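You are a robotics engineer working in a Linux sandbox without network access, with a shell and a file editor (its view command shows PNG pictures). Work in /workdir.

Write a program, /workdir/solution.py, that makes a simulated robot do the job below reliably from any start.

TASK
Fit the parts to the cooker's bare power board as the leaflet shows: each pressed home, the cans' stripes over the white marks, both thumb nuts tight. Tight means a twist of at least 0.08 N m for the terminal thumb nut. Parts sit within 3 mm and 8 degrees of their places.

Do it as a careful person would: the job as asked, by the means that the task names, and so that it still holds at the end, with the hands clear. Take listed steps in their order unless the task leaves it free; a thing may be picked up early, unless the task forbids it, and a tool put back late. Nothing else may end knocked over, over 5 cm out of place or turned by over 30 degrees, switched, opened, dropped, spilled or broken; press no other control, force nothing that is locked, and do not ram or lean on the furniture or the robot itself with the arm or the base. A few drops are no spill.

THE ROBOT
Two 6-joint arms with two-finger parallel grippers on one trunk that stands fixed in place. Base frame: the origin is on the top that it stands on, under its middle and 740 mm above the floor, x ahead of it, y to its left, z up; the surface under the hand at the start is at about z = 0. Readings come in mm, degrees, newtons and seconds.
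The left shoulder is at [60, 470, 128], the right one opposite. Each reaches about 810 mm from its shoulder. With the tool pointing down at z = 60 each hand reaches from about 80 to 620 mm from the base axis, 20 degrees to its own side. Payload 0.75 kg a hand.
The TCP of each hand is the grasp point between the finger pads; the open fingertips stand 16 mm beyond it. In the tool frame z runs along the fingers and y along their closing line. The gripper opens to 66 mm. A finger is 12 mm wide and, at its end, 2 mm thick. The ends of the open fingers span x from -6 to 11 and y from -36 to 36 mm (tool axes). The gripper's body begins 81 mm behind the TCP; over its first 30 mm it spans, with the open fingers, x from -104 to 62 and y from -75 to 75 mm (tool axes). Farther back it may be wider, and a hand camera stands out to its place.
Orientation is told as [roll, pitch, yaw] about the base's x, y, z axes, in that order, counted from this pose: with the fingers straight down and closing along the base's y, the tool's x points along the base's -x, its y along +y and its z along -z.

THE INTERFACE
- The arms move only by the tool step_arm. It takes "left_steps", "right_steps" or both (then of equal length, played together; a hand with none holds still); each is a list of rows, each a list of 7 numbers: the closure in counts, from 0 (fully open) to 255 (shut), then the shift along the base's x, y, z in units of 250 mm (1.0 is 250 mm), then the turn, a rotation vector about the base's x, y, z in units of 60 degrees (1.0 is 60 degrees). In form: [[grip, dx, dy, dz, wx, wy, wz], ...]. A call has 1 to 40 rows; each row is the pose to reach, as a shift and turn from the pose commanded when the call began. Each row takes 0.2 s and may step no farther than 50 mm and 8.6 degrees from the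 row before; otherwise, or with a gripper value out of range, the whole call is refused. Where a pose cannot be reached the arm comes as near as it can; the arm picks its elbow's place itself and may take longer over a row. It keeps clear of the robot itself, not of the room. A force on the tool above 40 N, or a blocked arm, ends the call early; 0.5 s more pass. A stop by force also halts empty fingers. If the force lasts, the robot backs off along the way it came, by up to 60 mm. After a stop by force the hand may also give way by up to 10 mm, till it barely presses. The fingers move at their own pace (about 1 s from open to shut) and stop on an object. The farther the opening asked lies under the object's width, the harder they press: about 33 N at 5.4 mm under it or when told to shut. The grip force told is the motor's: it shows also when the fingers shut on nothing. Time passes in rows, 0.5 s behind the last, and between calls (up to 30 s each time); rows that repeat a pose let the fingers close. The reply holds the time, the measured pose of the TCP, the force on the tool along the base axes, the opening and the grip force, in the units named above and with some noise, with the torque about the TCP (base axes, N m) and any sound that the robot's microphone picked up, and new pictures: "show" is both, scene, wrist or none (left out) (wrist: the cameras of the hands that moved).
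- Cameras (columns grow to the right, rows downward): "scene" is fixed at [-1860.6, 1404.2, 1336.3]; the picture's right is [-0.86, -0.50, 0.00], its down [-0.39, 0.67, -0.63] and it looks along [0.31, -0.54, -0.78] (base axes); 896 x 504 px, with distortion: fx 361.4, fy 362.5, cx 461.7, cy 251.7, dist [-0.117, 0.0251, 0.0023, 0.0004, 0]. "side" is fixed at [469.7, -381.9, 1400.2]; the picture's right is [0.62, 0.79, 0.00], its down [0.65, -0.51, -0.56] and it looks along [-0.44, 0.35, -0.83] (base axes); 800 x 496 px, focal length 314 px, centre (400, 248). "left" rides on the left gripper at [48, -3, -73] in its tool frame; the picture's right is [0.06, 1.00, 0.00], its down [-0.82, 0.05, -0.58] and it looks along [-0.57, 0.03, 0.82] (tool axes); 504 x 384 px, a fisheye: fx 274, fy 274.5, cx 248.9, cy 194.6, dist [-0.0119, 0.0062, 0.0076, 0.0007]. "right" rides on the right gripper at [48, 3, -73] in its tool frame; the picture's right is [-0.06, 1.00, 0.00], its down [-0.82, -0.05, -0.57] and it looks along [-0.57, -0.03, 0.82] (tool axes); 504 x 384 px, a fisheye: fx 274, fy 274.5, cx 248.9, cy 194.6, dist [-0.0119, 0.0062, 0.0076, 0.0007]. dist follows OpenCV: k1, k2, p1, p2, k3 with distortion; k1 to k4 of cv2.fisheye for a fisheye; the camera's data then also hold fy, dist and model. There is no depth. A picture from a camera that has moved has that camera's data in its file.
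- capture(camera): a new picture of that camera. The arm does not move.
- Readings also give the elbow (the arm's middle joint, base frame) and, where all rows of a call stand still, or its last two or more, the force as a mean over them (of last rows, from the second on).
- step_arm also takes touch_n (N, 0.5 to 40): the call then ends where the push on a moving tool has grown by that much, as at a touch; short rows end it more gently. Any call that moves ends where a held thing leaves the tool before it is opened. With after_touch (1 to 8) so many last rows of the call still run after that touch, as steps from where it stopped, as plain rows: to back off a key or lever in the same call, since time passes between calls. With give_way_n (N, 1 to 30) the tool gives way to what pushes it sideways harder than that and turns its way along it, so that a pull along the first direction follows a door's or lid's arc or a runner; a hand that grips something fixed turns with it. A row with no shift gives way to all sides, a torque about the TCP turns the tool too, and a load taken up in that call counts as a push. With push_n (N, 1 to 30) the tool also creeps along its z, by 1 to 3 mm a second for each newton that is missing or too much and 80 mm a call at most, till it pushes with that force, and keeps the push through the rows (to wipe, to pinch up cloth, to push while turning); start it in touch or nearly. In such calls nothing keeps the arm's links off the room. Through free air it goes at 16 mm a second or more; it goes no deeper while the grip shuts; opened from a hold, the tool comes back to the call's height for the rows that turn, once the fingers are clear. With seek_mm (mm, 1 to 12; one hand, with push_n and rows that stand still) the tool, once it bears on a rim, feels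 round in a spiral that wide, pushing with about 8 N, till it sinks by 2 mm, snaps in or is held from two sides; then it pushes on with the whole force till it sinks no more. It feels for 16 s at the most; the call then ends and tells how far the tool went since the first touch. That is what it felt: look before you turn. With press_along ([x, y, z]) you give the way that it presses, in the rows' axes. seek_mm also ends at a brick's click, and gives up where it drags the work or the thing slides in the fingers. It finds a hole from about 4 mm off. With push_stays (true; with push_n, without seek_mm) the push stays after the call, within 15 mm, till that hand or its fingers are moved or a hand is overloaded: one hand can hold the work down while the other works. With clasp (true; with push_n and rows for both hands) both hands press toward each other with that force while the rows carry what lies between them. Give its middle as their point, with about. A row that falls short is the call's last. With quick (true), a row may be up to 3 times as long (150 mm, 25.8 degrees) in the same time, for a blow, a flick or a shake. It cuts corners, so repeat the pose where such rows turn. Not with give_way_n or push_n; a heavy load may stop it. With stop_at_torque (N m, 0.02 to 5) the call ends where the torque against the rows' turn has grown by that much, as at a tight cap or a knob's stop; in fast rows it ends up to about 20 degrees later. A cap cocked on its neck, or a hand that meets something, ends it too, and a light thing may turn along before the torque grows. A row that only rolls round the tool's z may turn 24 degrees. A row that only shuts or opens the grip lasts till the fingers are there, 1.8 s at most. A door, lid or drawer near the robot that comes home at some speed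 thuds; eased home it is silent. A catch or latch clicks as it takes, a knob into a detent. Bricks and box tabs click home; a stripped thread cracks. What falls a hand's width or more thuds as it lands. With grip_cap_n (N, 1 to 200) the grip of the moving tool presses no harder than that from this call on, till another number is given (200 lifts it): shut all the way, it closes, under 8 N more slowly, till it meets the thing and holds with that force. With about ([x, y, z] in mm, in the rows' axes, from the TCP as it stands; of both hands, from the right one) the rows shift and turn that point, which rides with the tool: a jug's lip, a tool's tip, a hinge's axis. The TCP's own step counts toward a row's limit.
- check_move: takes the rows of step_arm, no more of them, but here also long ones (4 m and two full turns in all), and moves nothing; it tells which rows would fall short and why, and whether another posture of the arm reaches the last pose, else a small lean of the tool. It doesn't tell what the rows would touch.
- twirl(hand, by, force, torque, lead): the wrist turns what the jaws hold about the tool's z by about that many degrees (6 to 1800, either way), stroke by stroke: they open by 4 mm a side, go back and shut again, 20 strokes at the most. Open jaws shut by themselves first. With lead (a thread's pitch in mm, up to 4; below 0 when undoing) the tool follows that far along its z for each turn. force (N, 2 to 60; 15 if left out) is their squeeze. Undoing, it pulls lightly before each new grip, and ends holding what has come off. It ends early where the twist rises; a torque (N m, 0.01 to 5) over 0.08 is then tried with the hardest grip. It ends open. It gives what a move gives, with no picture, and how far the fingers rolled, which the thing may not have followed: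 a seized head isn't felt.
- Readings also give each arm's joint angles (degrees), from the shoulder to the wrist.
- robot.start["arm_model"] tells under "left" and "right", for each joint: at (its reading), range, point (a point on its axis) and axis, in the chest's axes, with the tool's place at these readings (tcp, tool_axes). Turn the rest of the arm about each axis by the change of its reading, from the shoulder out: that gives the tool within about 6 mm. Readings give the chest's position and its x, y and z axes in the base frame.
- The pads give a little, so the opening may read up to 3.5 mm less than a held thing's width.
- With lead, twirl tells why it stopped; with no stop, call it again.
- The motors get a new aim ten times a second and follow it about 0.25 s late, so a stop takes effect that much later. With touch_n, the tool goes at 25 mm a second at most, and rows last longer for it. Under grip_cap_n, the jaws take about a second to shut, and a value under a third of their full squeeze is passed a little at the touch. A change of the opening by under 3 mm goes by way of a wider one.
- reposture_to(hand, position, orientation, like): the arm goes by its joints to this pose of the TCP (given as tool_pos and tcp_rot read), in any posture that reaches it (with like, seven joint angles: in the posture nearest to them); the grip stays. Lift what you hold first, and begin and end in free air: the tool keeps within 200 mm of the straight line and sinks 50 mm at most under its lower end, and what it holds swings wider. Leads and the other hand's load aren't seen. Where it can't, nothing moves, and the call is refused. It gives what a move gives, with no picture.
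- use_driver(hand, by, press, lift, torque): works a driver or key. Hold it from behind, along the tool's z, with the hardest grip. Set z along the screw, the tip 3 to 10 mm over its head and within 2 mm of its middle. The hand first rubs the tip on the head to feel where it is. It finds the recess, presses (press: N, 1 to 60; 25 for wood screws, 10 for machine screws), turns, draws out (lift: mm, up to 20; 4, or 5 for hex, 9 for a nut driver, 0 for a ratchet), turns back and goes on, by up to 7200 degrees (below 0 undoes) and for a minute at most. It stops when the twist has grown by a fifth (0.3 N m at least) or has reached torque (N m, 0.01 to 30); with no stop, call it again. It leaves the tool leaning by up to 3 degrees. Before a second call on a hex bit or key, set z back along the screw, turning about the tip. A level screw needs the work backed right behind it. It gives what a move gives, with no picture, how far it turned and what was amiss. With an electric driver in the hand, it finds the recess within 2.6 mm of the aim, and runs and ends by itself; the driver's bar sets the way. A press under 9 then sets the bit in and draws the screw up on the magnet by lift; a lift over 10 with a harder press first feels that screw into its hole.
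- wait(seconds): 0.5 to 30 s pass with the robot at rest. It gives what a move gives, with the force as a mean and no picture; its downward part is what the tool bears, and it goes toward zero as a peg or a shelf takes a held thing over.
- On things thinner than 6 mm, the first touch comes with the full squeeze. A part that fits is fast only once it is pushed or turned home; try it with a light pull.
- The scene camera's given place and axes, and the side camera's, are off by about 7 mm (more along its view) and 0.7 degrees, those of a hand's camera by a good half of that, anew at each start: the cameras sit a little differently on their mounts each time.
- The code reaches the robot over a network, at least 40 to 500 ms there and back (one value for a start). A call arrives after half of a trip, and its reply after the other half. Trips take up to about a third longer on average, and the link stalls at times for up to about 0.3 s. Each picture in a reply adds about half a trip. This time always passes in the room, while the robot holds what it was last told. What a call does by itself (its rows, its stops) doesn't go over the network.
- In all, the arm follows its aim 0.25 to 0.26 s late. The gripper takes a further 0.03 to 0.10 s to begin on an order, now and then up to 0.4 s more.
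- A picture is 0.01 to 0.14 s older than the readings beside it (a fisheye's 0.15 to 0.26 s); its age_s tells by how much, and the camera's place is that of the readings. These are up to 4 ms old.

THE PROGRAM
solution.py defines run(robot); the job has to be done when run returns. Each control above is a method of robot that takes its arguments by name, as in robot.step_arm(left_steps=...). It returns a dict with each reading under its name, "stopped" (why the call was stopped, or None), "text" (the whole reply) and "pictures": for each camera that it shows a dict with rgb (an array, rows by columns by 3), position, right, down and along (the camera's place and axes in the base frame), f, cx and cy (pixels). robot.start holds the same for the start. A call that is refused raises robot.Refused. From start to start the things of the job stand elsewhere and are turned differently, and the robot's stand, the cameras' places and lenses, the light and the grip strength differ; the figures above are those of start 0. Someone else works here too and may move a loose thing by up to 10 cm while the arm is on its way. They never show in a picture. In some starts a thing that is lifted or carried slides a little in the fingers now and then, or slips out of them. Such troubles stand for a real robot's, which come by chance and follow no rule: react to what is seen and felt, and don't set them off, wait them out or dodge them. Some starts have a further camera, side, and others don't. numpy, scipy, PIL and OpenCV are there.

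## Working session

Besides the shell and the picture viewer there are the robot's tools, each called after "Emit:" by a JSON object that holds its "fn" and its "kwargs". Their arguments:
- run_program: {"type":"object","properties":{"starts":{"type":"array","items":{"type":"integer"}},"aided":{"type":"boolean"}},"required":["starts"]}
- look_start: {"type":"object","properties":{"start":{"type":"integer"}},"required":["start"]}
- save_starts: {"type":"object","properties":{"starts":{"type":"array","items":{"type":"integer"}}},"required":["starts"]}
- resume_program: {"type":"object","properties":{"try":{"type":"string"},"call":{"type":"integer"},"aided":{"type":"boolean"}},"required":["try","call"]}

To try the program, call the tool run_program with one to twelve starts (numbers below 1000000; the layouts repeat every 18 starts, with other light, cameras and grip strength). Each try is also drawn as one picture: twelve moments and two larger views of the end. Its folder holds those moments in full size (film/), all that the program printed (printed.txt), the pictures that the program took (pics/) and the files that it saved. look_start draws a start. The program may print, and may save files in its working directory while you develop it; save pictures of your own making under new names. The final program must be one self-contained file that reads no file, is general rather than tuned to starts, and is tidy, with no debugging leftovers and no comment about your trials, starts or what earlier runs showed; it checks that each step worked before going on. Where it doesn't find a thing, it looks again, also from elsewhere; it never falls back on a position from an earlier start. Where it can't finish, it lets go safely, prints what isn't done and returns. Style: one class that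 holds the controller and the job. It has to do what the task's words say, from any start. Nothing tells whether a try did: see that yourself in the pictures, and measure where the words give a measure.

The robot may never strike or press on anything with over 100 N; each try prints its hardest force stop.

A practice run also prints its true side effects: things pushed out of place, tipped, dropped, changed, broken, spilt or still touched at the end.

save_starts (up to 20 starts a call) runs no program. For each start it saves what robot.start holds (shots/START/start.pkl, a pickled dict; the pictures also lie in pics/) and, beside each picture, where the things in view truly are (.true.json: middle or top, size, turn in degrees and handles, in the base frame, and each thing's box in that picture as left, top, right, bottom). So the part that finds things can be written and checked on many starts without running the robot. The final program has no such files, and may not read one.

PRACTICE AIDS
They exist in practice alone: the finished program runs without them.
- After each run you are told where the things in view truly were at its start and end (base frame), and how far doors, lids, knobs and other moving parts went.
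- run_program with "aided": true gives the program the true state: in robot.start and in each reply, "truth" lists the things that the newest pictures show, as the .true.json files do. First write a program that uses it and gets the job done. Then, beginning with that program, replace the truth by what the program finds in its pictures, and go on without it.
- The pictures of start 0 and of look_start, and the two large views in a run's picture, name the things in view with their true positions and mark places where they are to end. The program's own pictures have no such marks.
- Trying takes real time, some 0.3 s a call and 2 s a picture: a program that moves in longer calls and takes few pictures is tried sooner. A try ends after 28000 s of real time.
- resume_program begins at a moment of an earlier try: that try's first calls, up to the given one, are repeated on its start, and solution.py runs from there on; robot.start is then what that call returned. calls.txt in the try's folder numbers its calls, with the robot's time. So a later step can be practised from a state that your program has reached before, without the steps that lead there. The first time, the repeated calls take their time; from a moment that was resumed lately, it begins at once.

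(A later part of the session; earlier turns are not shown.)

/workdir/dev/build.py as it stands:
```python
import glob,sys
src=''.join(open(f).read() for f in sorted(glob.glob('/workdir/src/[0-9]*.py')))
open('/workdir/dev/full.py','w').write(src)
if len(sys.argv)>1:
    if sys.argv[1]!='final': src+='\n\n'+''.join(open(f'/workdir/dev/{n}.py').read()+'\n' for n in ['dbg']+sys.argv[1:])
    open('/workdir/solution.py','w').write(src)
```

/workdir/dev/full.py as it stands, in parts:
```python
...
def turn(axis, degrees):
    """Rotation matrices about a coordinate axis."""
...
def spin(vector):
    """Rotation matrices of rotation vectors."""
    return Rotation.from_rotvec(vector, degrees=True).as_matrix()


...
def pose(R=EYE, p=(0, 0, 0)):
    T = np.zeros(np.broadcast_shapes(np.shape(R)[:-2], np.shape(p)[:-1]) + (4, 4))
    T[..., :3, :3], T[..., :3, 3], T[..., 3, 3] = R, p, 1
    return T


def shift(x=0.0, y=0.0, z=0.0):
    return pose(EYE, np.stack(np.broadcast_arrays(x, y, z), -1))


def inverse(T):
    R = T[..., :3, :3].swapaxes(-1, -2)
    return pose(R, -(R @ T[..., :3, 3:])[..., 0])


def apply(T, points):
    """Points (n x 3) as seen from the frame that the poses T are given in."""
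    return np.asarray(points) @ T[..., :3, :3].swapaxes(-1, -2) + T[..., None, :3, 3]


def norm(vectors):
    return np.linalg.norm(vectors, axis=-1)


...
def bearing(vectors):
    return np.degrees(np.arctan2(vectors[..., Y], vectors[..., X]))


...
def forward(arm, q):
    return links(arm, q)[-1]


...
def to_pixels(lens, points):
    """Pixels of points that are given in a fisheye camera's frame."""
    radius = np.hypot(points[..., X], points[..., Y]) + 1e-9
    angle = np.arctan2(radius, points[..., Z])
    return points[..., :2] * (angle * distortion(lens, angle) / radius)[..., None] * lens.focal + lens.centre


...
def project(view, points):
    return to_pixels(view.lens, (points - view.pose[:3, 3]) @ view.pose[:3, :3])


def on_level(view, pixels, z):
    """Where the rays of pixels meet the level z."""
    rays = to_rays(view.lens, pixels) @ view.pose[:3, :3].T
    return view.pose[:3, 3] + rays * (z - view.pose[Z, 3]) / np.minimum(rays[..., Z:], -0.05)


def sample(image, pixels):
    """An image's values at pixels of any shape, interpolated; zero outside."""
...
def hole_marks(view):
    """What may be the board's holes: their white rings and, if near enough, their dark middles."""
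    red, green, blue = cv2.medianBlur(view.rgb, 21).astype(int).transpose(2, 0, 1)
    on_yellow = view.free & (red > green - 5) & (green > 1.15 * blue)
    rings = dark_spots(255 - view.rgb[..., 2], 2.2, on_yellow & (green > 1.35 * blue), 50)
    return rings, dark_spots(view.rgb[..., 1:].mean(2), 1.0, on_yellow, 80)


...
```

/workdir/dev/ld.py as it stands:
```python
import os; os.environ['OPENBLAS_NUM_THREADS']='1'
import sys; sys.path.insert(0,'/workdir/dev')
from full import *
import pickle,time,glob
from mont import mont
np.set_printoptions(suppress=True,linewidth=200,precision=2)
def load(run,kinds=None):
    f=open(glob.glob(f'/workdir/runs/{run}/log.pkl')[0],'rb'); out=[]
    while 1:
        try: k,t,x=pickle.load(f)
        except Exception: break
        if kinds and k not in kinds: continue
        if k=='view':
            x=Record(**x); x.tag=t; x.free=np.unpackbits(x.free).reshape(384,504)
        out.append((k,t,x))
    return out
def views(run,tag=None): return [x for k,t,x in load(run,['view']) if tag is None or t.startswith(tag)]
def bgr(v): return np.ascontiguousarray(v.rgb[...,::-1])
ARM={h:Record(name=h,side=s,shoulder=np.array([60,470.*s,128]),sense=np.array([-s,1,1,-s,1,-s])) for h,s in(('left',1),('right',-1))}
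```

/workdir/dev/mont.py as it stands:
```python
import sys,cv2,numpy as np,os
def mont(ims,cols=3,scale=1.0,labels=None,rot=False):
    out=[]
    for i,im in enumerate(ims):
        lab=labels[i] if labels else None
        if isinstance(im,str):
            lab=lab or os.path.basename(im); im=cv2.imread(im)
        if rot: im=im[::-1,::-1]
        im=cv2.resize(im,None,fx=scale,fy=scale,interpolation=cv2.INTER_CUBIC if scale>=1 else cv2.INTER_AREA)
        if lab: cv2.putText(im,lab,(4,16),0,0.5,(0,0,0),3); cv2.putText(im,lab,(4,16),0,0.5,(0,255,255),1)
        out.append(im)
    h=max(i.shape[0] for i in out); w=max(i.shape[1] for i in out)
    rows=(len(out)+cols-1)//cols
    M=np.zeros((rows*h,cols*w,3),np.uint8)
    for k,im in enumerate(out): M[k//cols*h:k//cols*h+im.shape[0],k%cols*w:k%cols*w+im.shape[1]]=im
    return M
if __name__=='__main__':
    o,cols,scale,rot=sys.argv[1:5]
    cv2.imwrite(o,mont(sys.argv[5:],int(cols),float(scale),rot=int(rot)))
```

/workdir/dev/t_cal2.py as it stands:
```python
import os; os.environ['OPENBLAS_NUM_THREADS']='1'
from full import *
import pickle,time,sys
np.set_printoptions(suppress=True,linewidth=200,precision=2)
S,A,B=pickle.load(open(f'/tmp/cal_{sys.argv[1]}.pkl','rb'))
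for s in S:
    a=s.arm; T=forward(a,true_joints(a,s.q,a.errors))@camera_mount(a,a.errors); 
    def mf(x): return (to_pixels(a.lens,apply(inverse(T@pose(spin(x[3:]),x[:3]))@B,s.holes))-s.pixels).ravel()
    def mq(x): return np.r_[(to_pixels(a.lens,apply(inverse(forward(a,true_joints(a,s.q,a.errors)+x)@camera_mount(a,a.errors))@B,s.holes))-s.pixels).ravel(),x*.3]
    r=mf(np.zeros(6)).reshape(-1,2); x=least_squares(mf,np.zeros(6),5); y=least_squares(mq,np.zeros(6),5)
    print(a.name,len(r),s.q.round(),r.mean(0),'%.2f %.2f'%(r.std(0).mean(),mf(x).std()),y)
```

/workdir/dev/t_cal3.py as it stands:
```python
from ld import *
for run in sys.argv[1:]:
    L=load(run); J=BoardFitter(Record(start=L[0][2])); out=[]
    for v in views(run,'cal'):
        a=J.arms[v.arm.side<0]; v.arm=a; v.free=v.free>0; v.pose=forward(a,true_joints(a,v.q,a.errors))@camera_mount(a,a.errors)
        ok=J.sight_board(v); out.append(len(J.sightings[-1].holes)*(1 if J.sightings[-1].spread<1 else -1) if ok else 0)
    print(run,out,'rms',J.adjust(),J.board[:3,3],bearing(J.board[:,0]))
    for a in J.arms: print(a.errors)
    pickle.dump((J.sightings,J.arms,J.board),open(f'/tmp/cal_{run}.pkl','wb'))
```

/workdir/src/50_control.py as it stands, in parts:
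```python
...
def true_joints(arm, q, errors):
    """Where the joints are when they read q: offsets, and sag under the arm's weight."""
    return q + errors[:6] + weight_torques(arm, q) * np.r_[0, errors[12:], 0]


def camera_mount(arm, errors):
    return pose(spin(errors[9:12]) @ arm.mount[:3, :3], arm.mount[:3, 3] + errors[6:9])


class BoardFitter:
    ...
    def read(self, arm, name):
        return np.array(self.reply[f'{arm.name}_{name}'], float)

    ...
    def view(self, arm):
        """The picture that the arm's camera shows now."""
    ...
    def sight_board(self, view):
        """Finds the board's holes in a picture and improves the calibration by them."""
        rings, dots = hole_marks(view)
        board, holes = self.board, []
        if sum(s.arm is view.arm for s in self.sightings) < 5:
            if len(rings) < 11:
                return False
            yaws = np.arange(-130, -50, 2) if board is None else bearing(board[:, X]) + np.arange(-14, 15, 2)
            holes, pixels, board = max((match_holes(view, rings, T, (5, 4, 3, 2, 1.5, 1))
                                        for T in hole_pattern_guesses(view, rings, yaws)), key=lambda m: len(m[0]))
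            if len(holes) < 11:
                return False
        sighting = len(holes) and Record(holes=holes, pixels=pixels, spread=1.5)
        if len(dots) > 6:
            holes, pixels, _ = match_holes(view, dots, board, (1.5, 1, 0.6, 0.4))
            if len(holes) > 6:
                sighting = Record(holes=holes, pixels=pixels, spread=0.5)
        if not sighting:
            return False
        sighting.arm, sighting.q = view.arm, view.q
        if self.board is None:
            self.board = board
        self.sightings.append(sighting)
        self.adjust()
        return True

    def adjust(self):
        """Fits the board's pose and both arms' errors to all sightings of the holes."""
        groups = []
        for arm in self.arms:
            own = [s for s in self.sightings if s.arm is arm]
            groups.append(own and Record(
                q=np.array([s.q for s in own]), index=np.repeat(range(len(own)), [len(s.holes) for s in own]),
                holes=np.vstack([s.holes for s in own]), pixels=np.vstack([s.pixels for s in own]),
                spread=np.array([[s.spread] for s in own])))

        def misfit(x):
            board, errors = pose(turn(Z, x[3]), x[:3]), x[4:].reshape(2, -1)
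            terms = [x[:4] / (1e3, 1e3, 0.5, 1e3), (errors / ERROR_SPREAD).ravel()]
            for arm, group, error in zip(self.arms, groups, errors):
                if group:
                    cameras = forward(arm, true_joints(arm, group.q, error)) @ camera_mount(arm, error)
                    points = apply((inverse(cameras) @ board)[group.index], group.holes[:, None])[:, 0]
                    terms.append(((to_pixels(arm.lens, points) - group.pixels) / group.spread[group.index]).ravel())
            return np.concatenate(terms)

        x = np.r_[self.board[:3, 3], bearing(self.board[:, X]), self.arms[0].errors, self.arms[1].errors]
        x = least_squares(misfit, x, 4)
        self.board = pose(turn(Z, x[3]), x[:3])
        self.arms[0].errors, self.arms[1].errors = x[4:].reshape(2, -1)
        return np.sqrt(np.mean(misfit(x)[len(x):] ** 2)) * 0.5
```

View /tmp/a.png

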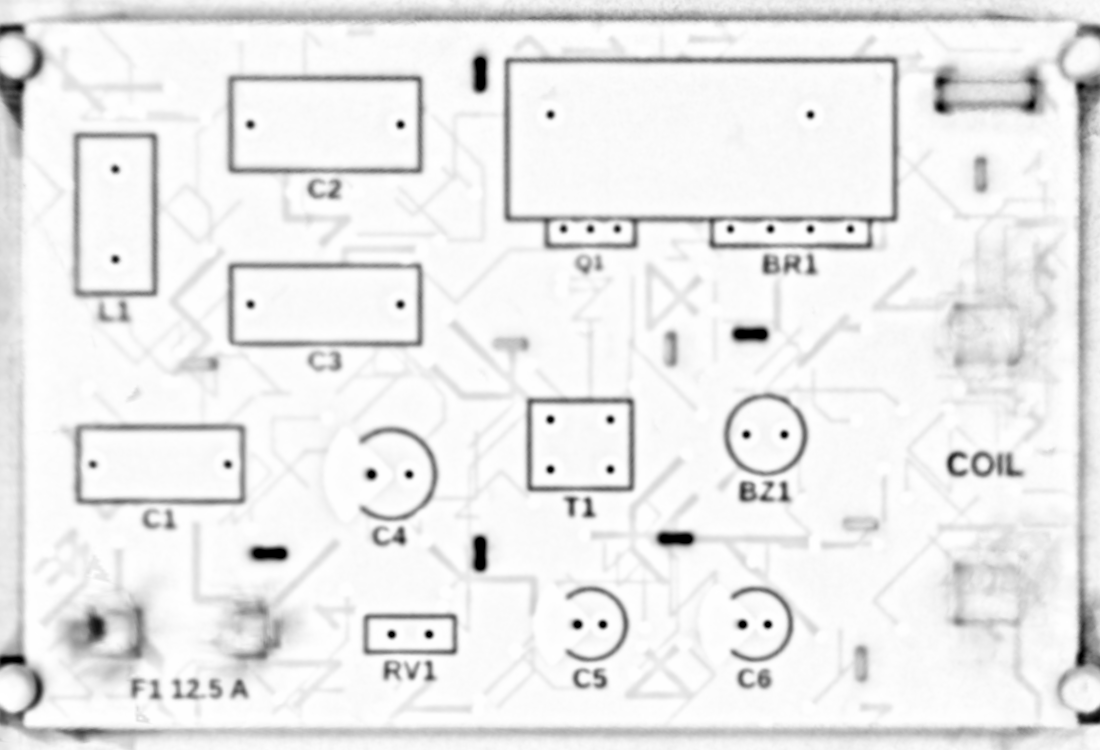

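```bash
cd /workdir/src && cat > 20_kit.py <<'E'
# ------------------------------------------------------------------- the kit

PLANK_Z, FOAM_Z, BOARD_Z = 12.0, 21.0, 42.0
PIN = 7.0


def row(*xs, y=0.0):
    return [(x, y) for x in xs]


def kind_of(name, size, places, pins=(), shape='box'):
    return Record(name=name, size=np.array(size, float), places=places, pins=list(pins), shape=shape)


KINDS = {kind.name: kind for kind in (
    kind_of('rectifier', (30, 5, 22), [(48, 29.2)], row(-12, -4, 4, 12)),
    kind_of('transistor', (16, 5, 22), [(8, 29.2)], row(-5.4, 0, 5.4)),
    kind_of('heat sink', (76, 30, 24), [(30, 47)], row(-30, 22, y=5)),
    kind_of('varistor', (16, 5.4, 18), [(-28, -52)], row(-3.75, 3.75)),
    kind_of('transformer', (19, 16, 17), [(6, -14)], row(-6, 6, y=-5) + row(-6, 6, y=5)),
    kind_of('buzzer', (14, 14, 10), [(43, -12)], row(-3.8, 3.8), 'round'),
    kind_of('blue can', (12.5, 12.5, 20), [(8, -50), (41, -50)], row(-2.5, 2.5), 'round'),
    kind_of('brown can', (16, 16, 25), [(-32, -20)], row(-3.75, 3.75), 'round'),
    kind_of('yellow box', (31, 13, 22), [(-78, -18)], row(-13.5, 13.5)),
    kind_of('blue box', (36, 14, 25), [(-45, 14)], row(-15, 15)),
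    kind_of('black box', (36, 17, 27), [(-45, 50)], row(-15, 15)),
    kind_of('choke', (14, 30, 34), [(-87, 32)], [(0, -9), (0, 9)]),
)}


E
cat > 30_board.py <<'E'
# --------------------------------------------------------- finding the board

PRINT_HALF, PRINT_GRID = np.array([110, 75]), 0.5
LANDMARKS = np.array([(x + dx, y + dy, BOARD_Z) for kind in KINDS.values() if kind.pins
                      for x, y in kind.places for dx, dy in (kind.pins[0], kind.pins[-1])])


def blur(image, sigma):
    return cv2.GaussianBlur(np.float32(image), (0, 0), sigma)


def grid(half, step, z=0.0):
    """Points of a level rectangle around the origin; its rows run along x."""
    x, y = np.meshgrid(*(np.arange(-h, h + step / 2, step) for h in half))
    return np.stack([x, y, np.full(x.shape, z)], -1)


def board_print():
    """The dark outlines and holes that are printed on the bare board."""
    points = grid(PRINT_HALF, PRINT_GRID)[..., :2]
    ink = np.zeros(points.shape[:2])
    for kind in KINDS.values():
        for place in kind.places * bool(kind.pins):
            offset, half = points - place, kind.size[:2] / 2 + 0.85
            line = norm(offset) - half[X] if kind.shape == 'round' else (abs(offset) - half).max(-1)
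            ink += np.exp(-line ** 2 / 0.5) * ('can' not in kind.name or abs(bearing(offset)) < 130)
            ink += sum(2 * np.exp(-norm(offset - pin) ** 2 / 0.8) for pin in kind.pins)
    return blur(ink, 1)


PRINT = board_print()


def ink_seen(view, points):
    """How much darker than their surroundings points look, and whether they are in sight."""
    green = view.rgb[..., 1]
    ink = np.clip(1 - green / (cv2.medianBlur(green, 11) + 1.0), 0, 0.3)
    seen = sample(np.float32(np.dstack([ink * view.free, view.free])), project(view, points))
    return seen[..., 0], seen[..., 1]


def board_guesses(view, board, reach, swing):
    """Poses within reach and swing of the given one at which the board's print may lie."""
    def strokes(image):
        image = blur(image, 1) - blur(image, 3)
        return image / np.sqrt(blur(image ** 2, 8) + 0.1 * np.mean(image ** 2) + 1e-9)

    plan, _ = ink_seen(view, apply(board, grid(PRINT_HALF + reach, 2 * PRINT_GRID, BOARD_Z)))
    plan, wanted = strokes(blur(plan, 1)), strokes(blur(PRINT, 2)[::2, ::2])
    middle, guesses = PRINT_HALF + reach, []
    for yaw, scale in product(np.arange(-swing, swing + 1, 2.0), (0.88, 0.92, 0.96, 1, 1.04, 1.08, 1.13)):
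        warped = cv2.warpAffine(plan, cv2.getRotationMatrix2D(middle.tolist(), yaw, scale), plan.shape[::-1])
        _, score, _, corner = cv2.minMaxLoc(cv2.matchTemplate(warped, wanted, cv2.TM_CCORR))
        T = board @ pose(turn(Z, yaw)) @ shift(*(np.array(corner) - reach) / scale, BOARD_Z)
        T[:3, 3] += (T[:3, 3] - view.pose[:3, 3]) * (scale - 1)
        guesses.append((score, T @ shift(z=-BOARD_Z)))
    return [T for _, T in sorted(guesses, key=lambda guess: -guess[0])[:3]]


def match_print(view, board, reach):
    """The landmarks whose surroundings are found within reach of their place, and their pixels."""
    plan, seen = ink_seen(view, apply(board, grid(PRINT_HALF + reach, PRINT_GRID, BOARD_Z)))
    plan, margin, size = blur(plan, 1), int(reach / PRINT_GRID), 45
    marks, spots = [], []
    for mark in LANDMARKS:
        col, line = np.round((mark[:2] + PRINT_HALF) / PRINT_GRID).astype(int) - size // 2
        window = np.s_[line:line + size + 2 * margin, col:col + size + 2 * margin]
        if seen[window][margin:-margin, margin:-margin].mean() < 0.9:
            continue
        fit = cv2.matchTemplate(plan[window], PRINT[line:line + size, col:col + size], cv2.TM_CCOEFF_NORMED)
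        _, best, _, (c, r) = cv2.minMaxLoc(fit)
        if best > 0.35 and 0 < min(c, r) and max(c, r) < 2 * margin:
            peak = [c + summit(*fit[r, c - 1:c + 2]) - margin, r + summit(*fit[r - 1:r + 2, c]) - margin, 0]
            marks.append(mark)
            spots.append(mark + np.array(peak) * PRINT_GRID)
    return np.reshape(marks, (-1, 3)), project(view, apply(board, np.reshape(spots, (-1, 3))))


def summit(before, at, after):
    """Offset of the top of a parabola through three values."""
    return (after - before) / (2 * np.maximum(2 * at - before - after, 1e-9))


def find_landmarks(view, board, reaches):
    """The landmarks in a picture that agree on one pose of the board, and their pixels."""
    for reach in reaches:
        marks, pixels = match_print(view, board, reach)
        if len(marks) < 6:
            break

        def misfit(x):
            return np.r_[(project(view, apply(board @ pose(spin(x[3:]), x[:3]), marks)) - pixels).ravel(), x / 30]
        x = least_squares(misfit, np.zeros(6), 8, 0.5)
        board = board @ pose(spin(x[3:]), x[:3])
        agree = norm(project(view, apply(board, marks)) - pixels) < 0.6
        marks, pixels = marks[agree], pixels[agree]
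    return marks, pixels, board


def least_squares(misfit, x, rounds, soft=2.0):
    """Gauss-Newton steps, in which misfits beyond soft count for less."""
    for _ in range(rounds):
        r = misfit(x)
        J = np.array([misfit(x + step) - r for step in np.eye(len(x)) * 0.01]).T / 0.01
        weighted = J.T / np.sqrt(1 + (r / soft) ** 2)
        x = x - np.linalg.solve(weighted @ J, weighted @ r)
    return x


E
python3 - <<'E'
s=open('50_control.py').read()
a=s.index('        rings, dots = hole_marks(view)'); b=s.index('    def adjust')
s=s[:a]+'''        if self.board is None:
            ahead = on_level(view, view.lens.centre * (1, 0.55), BOARD_Z) * (1, 1, 0)
            guesses = board_guesses(view, pose(turn(Z, -90), ahead), 110, 30)
        elif sum(s.arm is view.arm for s in self.sightings) < 4:
            guesses = board_guesses(view, self.board, 70, 14)
        else:
            guesses = [self.board]
        marks, pixels, board = max((find_landmarks(view, T, (5, 3, 1.5)) for T in guesses), key=lambda m: len(m[0]))
        if len(marks) < (10 if len(guesses) > 1 else 7):
            return False
        if self.board is None:
            self.board = board
        self.sightings.append(Record(arm=view.arm, q=view.q, marks=marks, pixels=pixels))
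        self.adjust()
        return True

'''+s[b:]
s=s.replace("pixels=np.vstack([s.pixels for s in own]),\n                spread=np.array([[s.spread] for s in own])))","pixels=np.vstack([s.pixels for s in own])))")
s=s.replace("terms.append(((to_pixels(arm.lens, points) - group.pixels) / group.spread[group.index]).ravel())","terms.append((to_pixels(arm.lens, points) - group.pixels).ravel() / 0.5)").replace('holes','marks')
open('50_control.py','w').write(s)
E
cd ../dev; python3 build.py; sed -i 's/\.holes/.marks/g' t_cal2.py t_cal3.py e1.py; sed -i 's/\*(1 if J.sightings\[-1\].spread<1 else -1)//' t_cal3.py; time python3 t_cal3.py 007_start4 007_start8 007_start12 008_start5 008_start9;python3 t_cal2.py 007_start4 | cut -c1-100
```

```text
007_start4 [19, 11, 15, 23, 20, 19, 23, 21, 18, 16, 23, 25, 16, 23, 23, 23, 20, 20, 16] rms 0.2664855341394935 [214.19  33.    -0.28] -90.52091337979618
[ 0.25  0.24 -0.22  0.67 -1.23  0.24 -2.55  3.46 -1.33 -0.06 -0.35 -0.02 -0.02 -0.    0.17  0.09]
[ 0.24  0.22  0.13 -1.57  0.01  1.68  4.05  1.71 -1.44  0.17 -0.19  0.03 -0.01 -0.02  0.02 -0.05]
007_start8 [24, 16, 20, 24, 18, 18, 23, 18, 19, 16, 24, 21, 23, 22, 22, 21] rms 0.3218042609785428 [261.18  40.64   0.03] -89.03441071894667
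[ 0.9   0.43  0.25 -4.89  1.9  -1.46 -6.8   1.4   5.99 -0.19  0.1   0.03 -0.01 -0.03  0.12  0.23]
[ 1.58  0.7  -0.13 -1.04 -2.73 -0.49  2.31  0.55 -5.66  0.28 -0.29 -0.01 -0.01 -0.02 -0.14 -0.13]
007_start12 [19, 19, 20, 23, 18, 20, 24, 20, 17, 20, 24, 21, 24, 22, 23, 21, 21, 18, 17] rms 0.3413672846020005 [206.48 -15.87  -1.08] -90.43687012455139
[ 0.5   0.23  0.12 -0.19  0.53  1.79  1.54 -3.06 -4.66 -0.12 -0.69 -0.02 -0.02  0.    0.14  0.04]
[-0.79 -0.02  0.3   0.81  2.93 -6.01  4.43  2.39 -0.91 -0.21 -0.49 -0.09  0.04 -0.05  0.3   0.3 ]
008_start5 [13, 20, 21, 18, 9, 20, 0] rms 1.3181746929133362 [319.09  39.68  -0.28] -91.04469269037763
[0. 0. 0. 0. 0. 0. 0. 0. 0. 0. 0. 0. 0. 0. 0. 0.]
[-0.05  2.58 -2.21 -0.36 -0.19  4.12 -4.96  1.02 -5.69 -0.27  0.98  0.06 -0.12  0.06 -0.77  0.5 ]
008_start9 [21, 23, 19, 22, 16, 19, 23, 20, 18, 22, 21, 20, 24, 23, 0, 23, 21, 18, 20] rms 0.9918062754761927 [306.07 -14.29   2.38] -89.61488250028974
[-0.44 -0.16  1.25  0.91  2.5  -1.02  5.92  2.63 -3.88  0.16 -0.1   0.01 -0.   -0.28 -0.32 -0.19]
[  0.55   1.2   -0.82  -0.28   0.43  -0.01   0.54   0.87 -16.85   0.35   0.26  -0.    -0.03   0.03  -2.2    2.78]
left 19 [70. 32. 48.  0. 99. 62.] [-0.14  0.16] 0.19 0.16 [ 0.09 -0.11  0.26 -0.17 -0.22  0.13]
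left 11 [67. 32. 55.  0. 92. -0.] [-0.09  0.1 ] 0.25 0.20 [-0.23  0.04 -0.15  0.37  0.13 -0.29]
left 15 [ 79.  27.  71. -22.  78. -53.] [ 0.29 -0.32] 0.27 0.13 [-0.08  0.05 -0.16  0.04  0.13  0.11
left 23 [  65.    5.  104.    8.   54. -131.] [-0.2  -0.25] 0.18 0.16 [-0.05  0.12 -0.23 -0.    0.28
left 20 [ 52.   4. 120.  49.  42. -90.] [-0.02  0.19] 0.19 0.19 [-0.01  0.   -0.01  0.01  0.03 -0.01
left 19 [ 91.   6. 115. -47.  51. 105.] [ 0.03 -0.07] 0.23 0.19 [ 0.1   0.12 -0.21  0.1   0.32 -0.13
left 23 [54. 13. 96. 29. 68. 89.] [ 0.4  -0.03] 0.18 0.16 [-0.17  0.03  0.07  0.31  0.09 -0.31]
left 21 [ 68.  34.  59.   4. 100.  68.] [0.03 0.1 ] 0.17 0.15 [-0.07 -0.33  0.49  0.09 -0.4  -0.13]
left 18 [ 83.  33.  71. -23.  89.  25.] [-0.36 -0.1 ] 0.22 0.15 [ 0.04 -0.04  0.11 -0.04 -0.12  0.22
left 16 [ 57.  33.  71.  22.  89. -75.] [0.07 0.21] 0.20 0.18 [-0.06  0.25 -0.32  0.14  0.31 -0.03]
right 23 [ 75.  34.  45.  -0. 100.  62.] [0.05 0.11] 0.22 0.19 [ 0.46  0.07 -0.02 -0.69 -0.01  0.39]
right 25 [73. 34. 53. -0. 93.  0.] [-0.01 -0.06] 0.17 0.14 [ 0.17  0.29 -0.56 -0.27  0.48  0.17]
right 16 [ 59.  30.  68.  22.  80. -89.] [ 0.04 -0.08] 0.22 0.22 [-0.03  0.05 -0.03  0.07  0.03 -0.0
right 23 [  75.   17.   87.   -7.   58. -114.] [-0.12 -0.02] 0.18 0.16 [ 0.02  0.2  -0.34 -0.01  0.3
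right 23 [ 87.  13. 107. -44.  41.  20.] [-0.07 -0.01] 0.29 0.16 [ 0.19  0.16 -0.24 -0.15  0.51  0.0
right 23 [ 56.  15. 101.  44.  51.   2.] [-0.   -0.11] 0.24 0.13 [ 0.2  -0.26  0.15 -0.43 -0.27  0.3
right 20 [ 89.  26.  77. -28.  71. 147.] [-0.11  0.02] 0.21 0.16 [ 0.16  0.28 -0.35 -0.25  0.42  0.1
right 20 [61. 47. 42. 25. 99.  1.] [0.11 0.28] 0.20 0.15 [ 0.08  0.25 -0.55 -0.15  0.36  0.34]
right 16 [ 84.  48.  41. -22. 100. -53.] [ 0.15 -0.18] 0.23 0.14 [ 0.1   0.38 -0.52 -0.25  0.4  -0.0
real	0m52.875s
user	0m51.938s
sys	0m3.698s
```

```bash
cd /workdir/dev; python3 t_cal2.py 008_start5 | cut -c1-110; python3 t_cal2.py 008_start9 | cut -c1-110; grep -E "#" ../runs/008_start9/log.txt | sed -n 15,28p | cut -c1-200
```

```text
right 13 [68. 13. 83. -0. 73. 62.] [-0.35 -0.99] 0.74 0.22 [ 1.37 -0.75  1.21 -1.72 -0.91  2.34]
right 20 [63. 42. 43. -1. 95. -0.] [ 0.37 -0.08] 0.30 0.13 [-0.09 -0.79  1.58  0.23 -1.22  0.05]
right 21 [ 73.  34.  62. -22.  79. -56.] [-0.03  0.21] 0.30 0.18 [-0.54  0.08 -0.47  1.11  0.19 -0.99]
right 18 [  59.   23.   83.    8.   56. -130.] [-0.1   0.14] 0.61 0.19 [-0.35  0.47 -1.2   0.6   1.5  -0.23]
right 9 [ 50.  21.  93.  37.  47. -72.] [-0.67 -1.54] 0.94 0.17 [-0.1  -0.84  1.39  0.5  -1.2  -0.21]
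right 20 [ 74.  20.  95. -37.  46.  86.] [0.84 1.1 ] 2.25 0.20 [-0.36  0.28  0.32 -0.99 -1.39 -1.15]
left 21 [69. 19. 75. -0. 76. 62.] [0.16 0.03] 0.20 0.19 [ 0.08  0.32 -0.5  -0.14  0.43  0.2 ]
left 23 [62. 37. 53. -1. 88. -1.] [-0.82 -0.04] 0.25 0.17 [-0.06  0.18 -0.25  0.22  0.18  0.01]
left 19 [ 74.  29.  71. -23.  73. -51.] [ 0.45 -0.27] 0.17 0.14 [-0.08  0.13 -0.22  0.09  0.13 -0.19]
left 22 [  59.   19.   90.    7.   50. -127.] [0.49 0.27] 0.20 0.16 [-0.12  0.07 -0.2   0.31  0.24 -0.21]
left 16 [ 49.  18.  99.  38.  43. -71.] [-0.61  0.49] 0.31 0.21 [ 0.1   0.02 -0.19 -0.35  0.19  0.23]
left 19 [ 75.  17. 100. -40.  42.  93.] [ 0.35 -0.8 ] 0.39 0.17 [-0.14  0.23 -0.62  1.05  0.61 -0.82]
left 23 [48. 26. 80. 29. 66. 94.] [-0.48  0.53] 0.27 0.15 [-0.21  0.05 -0.06  0.28  0.16 -0.3 ]
left 20 [ 74.  47.  45. -25.  95.  20.] [0.49 0.24] 0.28 0.17 [-0.07  0.13 -0.21  0.03  0.1  -0.03]
left 18 [ 52.  47.  44.  23.  95. -67.] [-0.15 -0.65] 0.17 0.15 [-0.   -0.24  0.44 -0.08 -0.28 -0.13]
right 22 [63. 13. 85. -1. 73. 62.] [-0.    0.53] 0.88 0.14 [ 0.05 -0.9   1.43 -0.   -1.38  1.13]
right 21 [60. 30. 66.  0. 84. -1.] [-0.25 -0.51] 0.97 0.16 [-0.25 -0.94  1.54  0.47 -1.28  0.51]
right 20 [ 71.  24.  80. -22.  71. -52.] [ 1.66 -0.11] 0.93 0.15 [-0.37 -0.54  0.75  0.81 -0.71  0.43]
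right 24 [  57.   14.   96.    8.   50. -129.] [-0.19  0.26] 0.69 0.15 [ 0.13 -0.4   0.66 -0.17 -0.75  0.83]
right 23 [ 46.  14. 105.  40.  44. -76.] [-0.24 -0.21] 0.31 0.14 [ 0.2  -0.31  0.4  -0.25 -0.63  0.47]
right 23 [45. 21. 88. 31. 66. 89.] [ 0.68 -1.04] 1.28 0.14 [ 0.31  0.85 -1.32 -0.69  0.89 -0.09]
right 21 [ 57.  45.  42.   5. 104.  67.] [-0.88 -0.1 ] 1.07 0.19 [ 0.15  0.24 -0.56 -0.34  0.5  -0.75]
right 18 [ 71.  40.  57. -23.  92.  20.] [0.07 2.84] 1.03 0.15 [-0.5  -0.68  0.96  0.77 -1.48 -1.12]
right 20 [ 49.  40.  57.  24.  93. -72.] [-0.18 -0.43] 1.03 0.16 [ 0.4   1.23 -2.23 -0.69  1.65  0.04]
  #15 48s r goto/move [267.6, -63.5, 172.6] [8.6, -5.2, 0.6] F [2.0, 1.2, 0.8] op 66.1 0.1  
  #16 52s r goto/move [311.8, -35.9, 125.8] [0.2, -0.4, 60.4] F [-3.2, -5.6, -1.8] op 66.1 0.1  
  #17 55s r goto/move [283.8, -31.3, 118.2] [-16.5, 14.8, 127.6] F [1.2, 2.1, -1.2] op 66.1 0.0  
  #18 59s r goto/move [306.3, -55.0, 115.4] [-20.1, 6.1, -179.1] F [4.7, 7.0, 1.2] op 66.1 0.0  
  #19 63s r goto/move [321.4, -71.0, 98.5] [-0.4, -36.0, 96.3] F [-1.0, 1.2, -1.9] op 66.1 0.0  
  #20 67s r goto/move [275.3, -52.0, 100.0] [13.5, -33.4, 1.4] F [1.5, 1.8, -1.4] op 66.1 0.0  
  #21 71s r goto/move [325.6, -67.8, 115.6] [2.6, 29.0, -55.0] F [2.5, 1.9, 0.7] op 66.1 0.0  
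  #22 74s r goto/move [324.5, -27.9, 115.8] [-8.8, 9.2, -10.1] F [5.4, 8.1, 3.5] op 66.1 0.1  
  #23 77s r goto/move [296.1, -16.3, 96.7] [-24.9, 1.3, 52.1] F [1.5, 3.9, -1.4] op 66.1 0.1  
  #24 82s r goto/move [333.9, -36.7, 103.3] [17.0, -19.5, 117.1] F [-7.0, -6.9, -2.0] op 66.1 0.1  
  #25 84s r goto/move [334.1, -35.7, 145.9] [17.2, -19.5, 116.8] F [16.0, 18.2, 4.5] op 66.1 0.0  
  #26 88s r goto/move [377.0, -468.6, 231.3] [0.4, -1.2, 0.5] F [-1.9, -0.1, -3.0] op 66.1 0.1  
  #27 93s l hand [288.8, -67.8, 144.6] [0.3, -74.4, -67.3] F [-1.4, 3.4, 4.7] op 66.1 0.1  
  #28 97s r goto/move [316.2, -82.7, 258.6] [0.4, 10.4, -41.5] F [2.0, 1.3, 2.7] op 66.1 0.0  
```

```bash
cd /workdir/dev; cat > m1.py <<'E'
from ld import *
_,A,B=pickle.load(open('/tmp/cal_003_start9.pkl','rb'))
for v in views('008_start9'):
    a=A[v.arm.side<0]; v.free=v.free>0; T=v.pose=forward(a,true_joints(a,v.q,a.errors))@camera_mount(a,a.errors)
    m,p,b=max((find_landmarks(v,G,(5,3,1.5)) for G in board_guesses(v,B,40,8)),key=lambda m:len(m[0]))
    if len(m)<6: print('none'); continue
    def mf(x): return (to_pixels(a.lens,apply(inverse(T@pose(spin(x[3:]),x[:3]))@B,m))-p).ravel()
    def mq(x): return np.r_[(to_pixels(a.lens,apply(inverse(forward(a,true_joints(a,v.q,a.errors)+x)@camera_mount(a,a.errors))@B,m))-p).ravel(),x*.3]
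    r=mf(np.zeros(6)).reshape(-1,2); x=least_squares(mf,np.zeros(6),8); y=least_squares(mq,np.zeros(6),8)
    print(a.name[0],len(r),v.q.round(),r.mean(0),x,y)
E
python3 m1.py
```

```text
l 21 [69. 19. 75. -0. 76. 62.] [0.39 0.29] [-1.07  0.01 -0.27 -0.07  0.32  0.05] [ 0.11  0.15 -0.29 -0.19  0.3   0.27]
l 23 [62. 37. 53. -1. 88. -1.] [-0.76 -0.18] [ 0.06  0.2   0.03  0.11 -0.12 -0.24] [-0.07  0.08 -0.15  0.22  0.15  0.06]
l 19 [ 74.  29.  71. -23.  73. -51.] [ 0.44 -0.89] [ 0.65 -0.38 -0.41  0.04 -0.11 -0.01] [-0.08  0.02 -0.11  0.03  0.11 -0.15]
l 22 [  59.   19.   90.    7.   50. -127.] [-0.65 -0.15] [-0.42 -0.86 -0.73 -0.33  0.05 -0.14] [-0.21  0.08 -0.2   0.36  0.36 -0.26]
l 16 [ 49.  18.  99.  38.  43. -71.] [-1.46 -1.73] [-0.08 -0.36 -0.84  0.17 -0.23 -0.17] [-0.1  -0.    0.   -0.06  0.37 -0.04]
l 19 [ 75.  17. 100. -40.  42.  93.] [ 0.94 -2.62] [-0.09 -0.03 -0.72  0.45  0.27  0.05] [-0.02  0.04 -0.15  0.71  0.28 -0.45]
l 23 [48. 26. 80. 29. 66. 94.] [-0.17  0.7 ] [-0.64  1.4  -0.17  0.27  0.19  0.01] [-0.22  0.07 -0.08  0.28  0.23 -0.19]
l 20 [ 74.  47.  45. -25.  95.  20.] [0.46 0.36] [-0.19 -0.02  0.08 -0.07  0.19 -0.06] [ 0.03  0.    0.02 -0.13 -0.03  0.17]
l 18 [ 52.  47.  44.  23.  95. -67.] [-0.12 -1.42] [ 0.17 -0.69 -0.6   0.02 -0.05 -0.11] [-0.09  0.01  0.03  0.01  0.09 -0.05]
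r 22 [63. 13. 85. -1. 73. 62.] [-0.2  -0.13] [-0.02 -1.08 -0.38 -0.26 -0.02 -0.07] [ 0.18 -0.06  0.11 -0.26 -0.07  0.21]
r 21 [60. 30. 66.  0. 84. -1.] [0.58 0.28] [-0.51  0.76 -0.32  0.14  0.28 -0.01] [-0.07  0.1  -0.28  0.18  0.27 -0.25]
r 20 [ 71.  24.  80. -22.  71. -52.] [-0.31 -0.03] [-0.97  0.38 -0.25  0.11  0.26 -0.07] [-0.    0.15 -0.32  0.01  0.31 -0.25]
r 24 [  57.   14.   96.    8.   50. -129.] [-0.13 -0.27] [-0.59 -0.52 -0.22 -0.12  0.17 -0.  ] [-0.03  0.15 -0.28  0.01  0.3  -0.12]
r 23 [ 46.  14. 105.  40.  44. -76.] [-0.41  0.04] [-1.37  0.35 -0.24  0.08  0.32  0.13] [-0.19  0.21 -0.39 -0.04  0.58 -0.12]
r 23 [ 73.  12. 107. -40.  43.  93.] [7.46 2.45] [ 0.86  1.15  4.6   0.4   1.76 -0.49] [-0.76  0.37 -0.4   0.54 -1.59 -2.45]
r 23 [45. 21. 88. 31. 66. 89.] [ 6.8  -4.08] [ 7.49 -2.27 -0.56  0.08 -0.15 -1.94] [-0.03  1.92 -3.08 -0.15  2.05 -1.  ]
r 21 [ 57.  45.  42.   5. 104.  67.] [8.75 3.12] [ 5.44  2.1  -0.35 -0.2   0.65 -1.68] [ 0.26  1.71 -3.31 -0.5   1.21 -1.54]
r 18 [ 71.  40.  57. -23.  92.  20.] [2.35 9.78] [-0.99  3.64  2.8  -0.72  1.2  -1.34] [-0.07  0.68 -1.25 -0.21 -0.3  -2.05]
r 20 [ 49.  40.  57.  24.  93. -72.] [-7.39  4.72] [-8.9   4.18  1.74  0.46  1.67 -0.88] [ 0.16  2.57 -4.59 -0.06  2.51 -0.74]
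r 11 [ 52.  22.  54.  11. 102.  96.] [ 5.7  -1.75] [ 6.02 -2.88 -1.53 -0.49  0.89 -1.67] [ 0.57  0.59 -0.81 -0.71 -0.41 -1.57]
r 11 [ 52.  22.  54.  11. 102.  96.] [ 5.79 -1.69] [11.7   3.41 -0.17  0.6  -0.02 -2.23] [ 0.62  0.59 -0.89 -0.83 -0.31 -1.65]
r 7 [ 52.  22.  54.  11. 102.  96.] [ 5.73 -0.86] [-32.45 -19.46  -1.13  -3.48   7.5    1.44] [ 0.64  0.31 -0.51 -0.85 -0.62 -1.55]
r 15 [ 52.  22.  54.  11. 102.  96.] [ 5.54 -0.83] [13.44 -0.47 -1.72 -0.13 -0.33 -2.28] [ 0.49  0.34 -0.68 -0.65 -0.45 -1.61]
r 12 [ 52.  22.  54.  11. 102.  96.] [ 5.72 -1.63] [ 7.37 -2.59 -1.79 -0.47  0.64 -1.71] [ 0.54  0.65 -0.91 -0.68 -0.35 -1.51]
r 11 [ 52.  22.  54.  11. 102.  96.] [ 5.61 -1.79] [ 7.78 -3.2  -2.27 -0.61  0.54 -1.68] [ 0.83  0.59 -0.9  -1.02 -0.36 -1.26]
none
r 15 [ 52.  22.  54.  11. 102.  96.] [ 5.52 -1.78] [10.91  0.81 -1.07  0.15  0.06 -2.06] [ 0.74  0.72 -1.12 -0.92 -0.18 -1.38]
r 15 [ 52.  22.  54.  11. 102.  96.] [ 5.54 -1.75] [11.99  1.46 -0.91  0.27 -0.08 -2.16] [ 0.51  0.88 -1.36 -0.65 -0.01 -1.53]
r 15 [ 52.  22.  54.  11. 102.  96.] [ 5.7  -1.71] [11.88  3.24  0.14  0.64 -0.02 -2.21] [ 0.62  0.74 -1.09 -0.79 -0.22 -1.56]
```

```bash
cd /workdir/dev; cat > m1.py <<'E'
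from ld import *
for run in ('008_start9','008_start5'):
    last={}; n=0
    for k,t,x in load(run,['call']):
        n+=1
        for th in x[2].get('truth',[]):
            s=(th['centre'],th['yaw'])
            if ('holder' in th['name'] or 'job' in th['name'] or 'buzzer' in th['name']) and last.get(th['name'])!=s: print(run,n,x[2]['clock'],th['name'],s); last[th['name']]=s
    P=[x for k,t,x in load(run,['play']) if x.h=='right']
    for x in P[:9]:
        T=forward(ARM['right'],np.linspace(x.q0,x.q,20)); tips=apply(T,[(3,36,16),(3,-36,16)]).reshape(-1,3); print(x.t,tips[tips[:,2].argmin()],end='; ')
    print()
E
python3 m1.py
```

```text
008_start9 1 0.9 round buzzer ([282.0, 272.0, 21.0], 171.0)
008_start9 16 51.6 circuit board holder ([313.0, -15.0, 38.0], -90.0)
008_start9 16 51.6 circuit job board ([308.0, -15.0, 16.0], -90.0)
008_start9 22 74.1 circuit board holder ([310.0, -20.0, 38.0], -92.0)
3.5 [ 315.77 -117.87  211.91]; 6.6 [ 315.77 -117.87  211.91]; 48.3 [266.97 -96.7  151.29]; 51.6 [341.67 -56.15 109.69]; 55.3 [265.12 -53.3   93.61]; 58.6 [293.28 -79.24  86.28]; 62.6 [286.73 -81.28  75.8 ]; 66.8 [319.35 -97.57  52.87]; 71.0 [ 287.16 -110.     57.94]; 
008_start5 1 0.9 round buzzer ([436.0, -35.0, 21.0], 129.0)
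008_start5 9 25.2 round buzzer ([427.0, -42.0, 19.0], 129.0)
7.5 [233.92 -76.23 154.55]; 10.6 [277.91  26.79 116.8 ]; 14.1 [269.21  -6.22 101.7 ]; 17.4 [309.29 -34.59  88.93]; 21.2 [292.09 -35.05  76.32]; 25.2 [326.12 -48.04  53.77]; 29.0 [297.89 -59.56  58.73]; 30.6 [296.33 -33.01 105.54]; 36.3 [279.22 -97.94 103.32]; 
```

```bash
cd /workdir/dev; cat > m1.py <<'E'
from ld import *
_,A,B=pickle.load(open('/tmp/cal_003_start9.pkl','rb'))
L=load('008_start9'); ims=[]
for k,t,x in L:
    if k=='play' and x.h=='left': ql=x.q
    if k=='view' and t=='hand':
        v=x; a=A[1]; v.pose=forward(a,true_joints(a,v.q,a.errors))@camera_mount(a,a.errors)
        T=forward(A[0],true_joints(A[0],ql,A[0].errors)); v.pose=inverse(T)@v.pose; c=v.pose[:3,3]; o=v.openings[0]/2
        print(c,o)
        s,z=np.meshgrid(np.arange(-45,45,.25),np.arange(-70,25,.25))
        if abs(c[1])>2*abs(c[0]): P=np.stack([s,0*s+np.sign(c[1])*o,z],-1); lab='x-z'
        elif abs(c[0])>2*abs(c[1]): P=np.stack([0*s+3,np.sign(c[1])*(s+o),z],-1); lab='y-z'
        else: continue
        im=sample(bgr(v),project(v,P)); im=(255*(im/255)**.7).astype(np.uint8)
        for g in range(-40,41,10): cv2.line(im,((g+45)*4,0),((g+45)*4,400),(0,0,255) if g==0 else (255,200,0))
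        for g in range(-60,25,10): cv2.line(im,(0,(g+70)*4),(400,(g+70)*4),(0,0,255) if g==0 else (255,200,0))
        ims.append((im,lab+str(c.round())))
cv2.imwrite('/tmp/a.png',mont([i[0] for i in ims],3,1,[i[1] for i in ims]))
E
python3 m1.py
```

```text
[140.17 141.91 -72.26] 33.05
[ -0.57 199.43 -72.96] 33.05
[-141.    142.09  -74.31] 33.05
[-200.24   -1.24  -74.16] 33.05
[-141.96 -141.64  -74.47] 33.05
[   0.98 -201.13  -75.24] 33.05
[ 142.59 -142.16  -75.53] 33.05
[   1.53 -201.29  -75.3 ] 0.0
[-201.84   -0.14  -75.59] 0.0
[ -1.12 202.13 -76.01] 0.0
```

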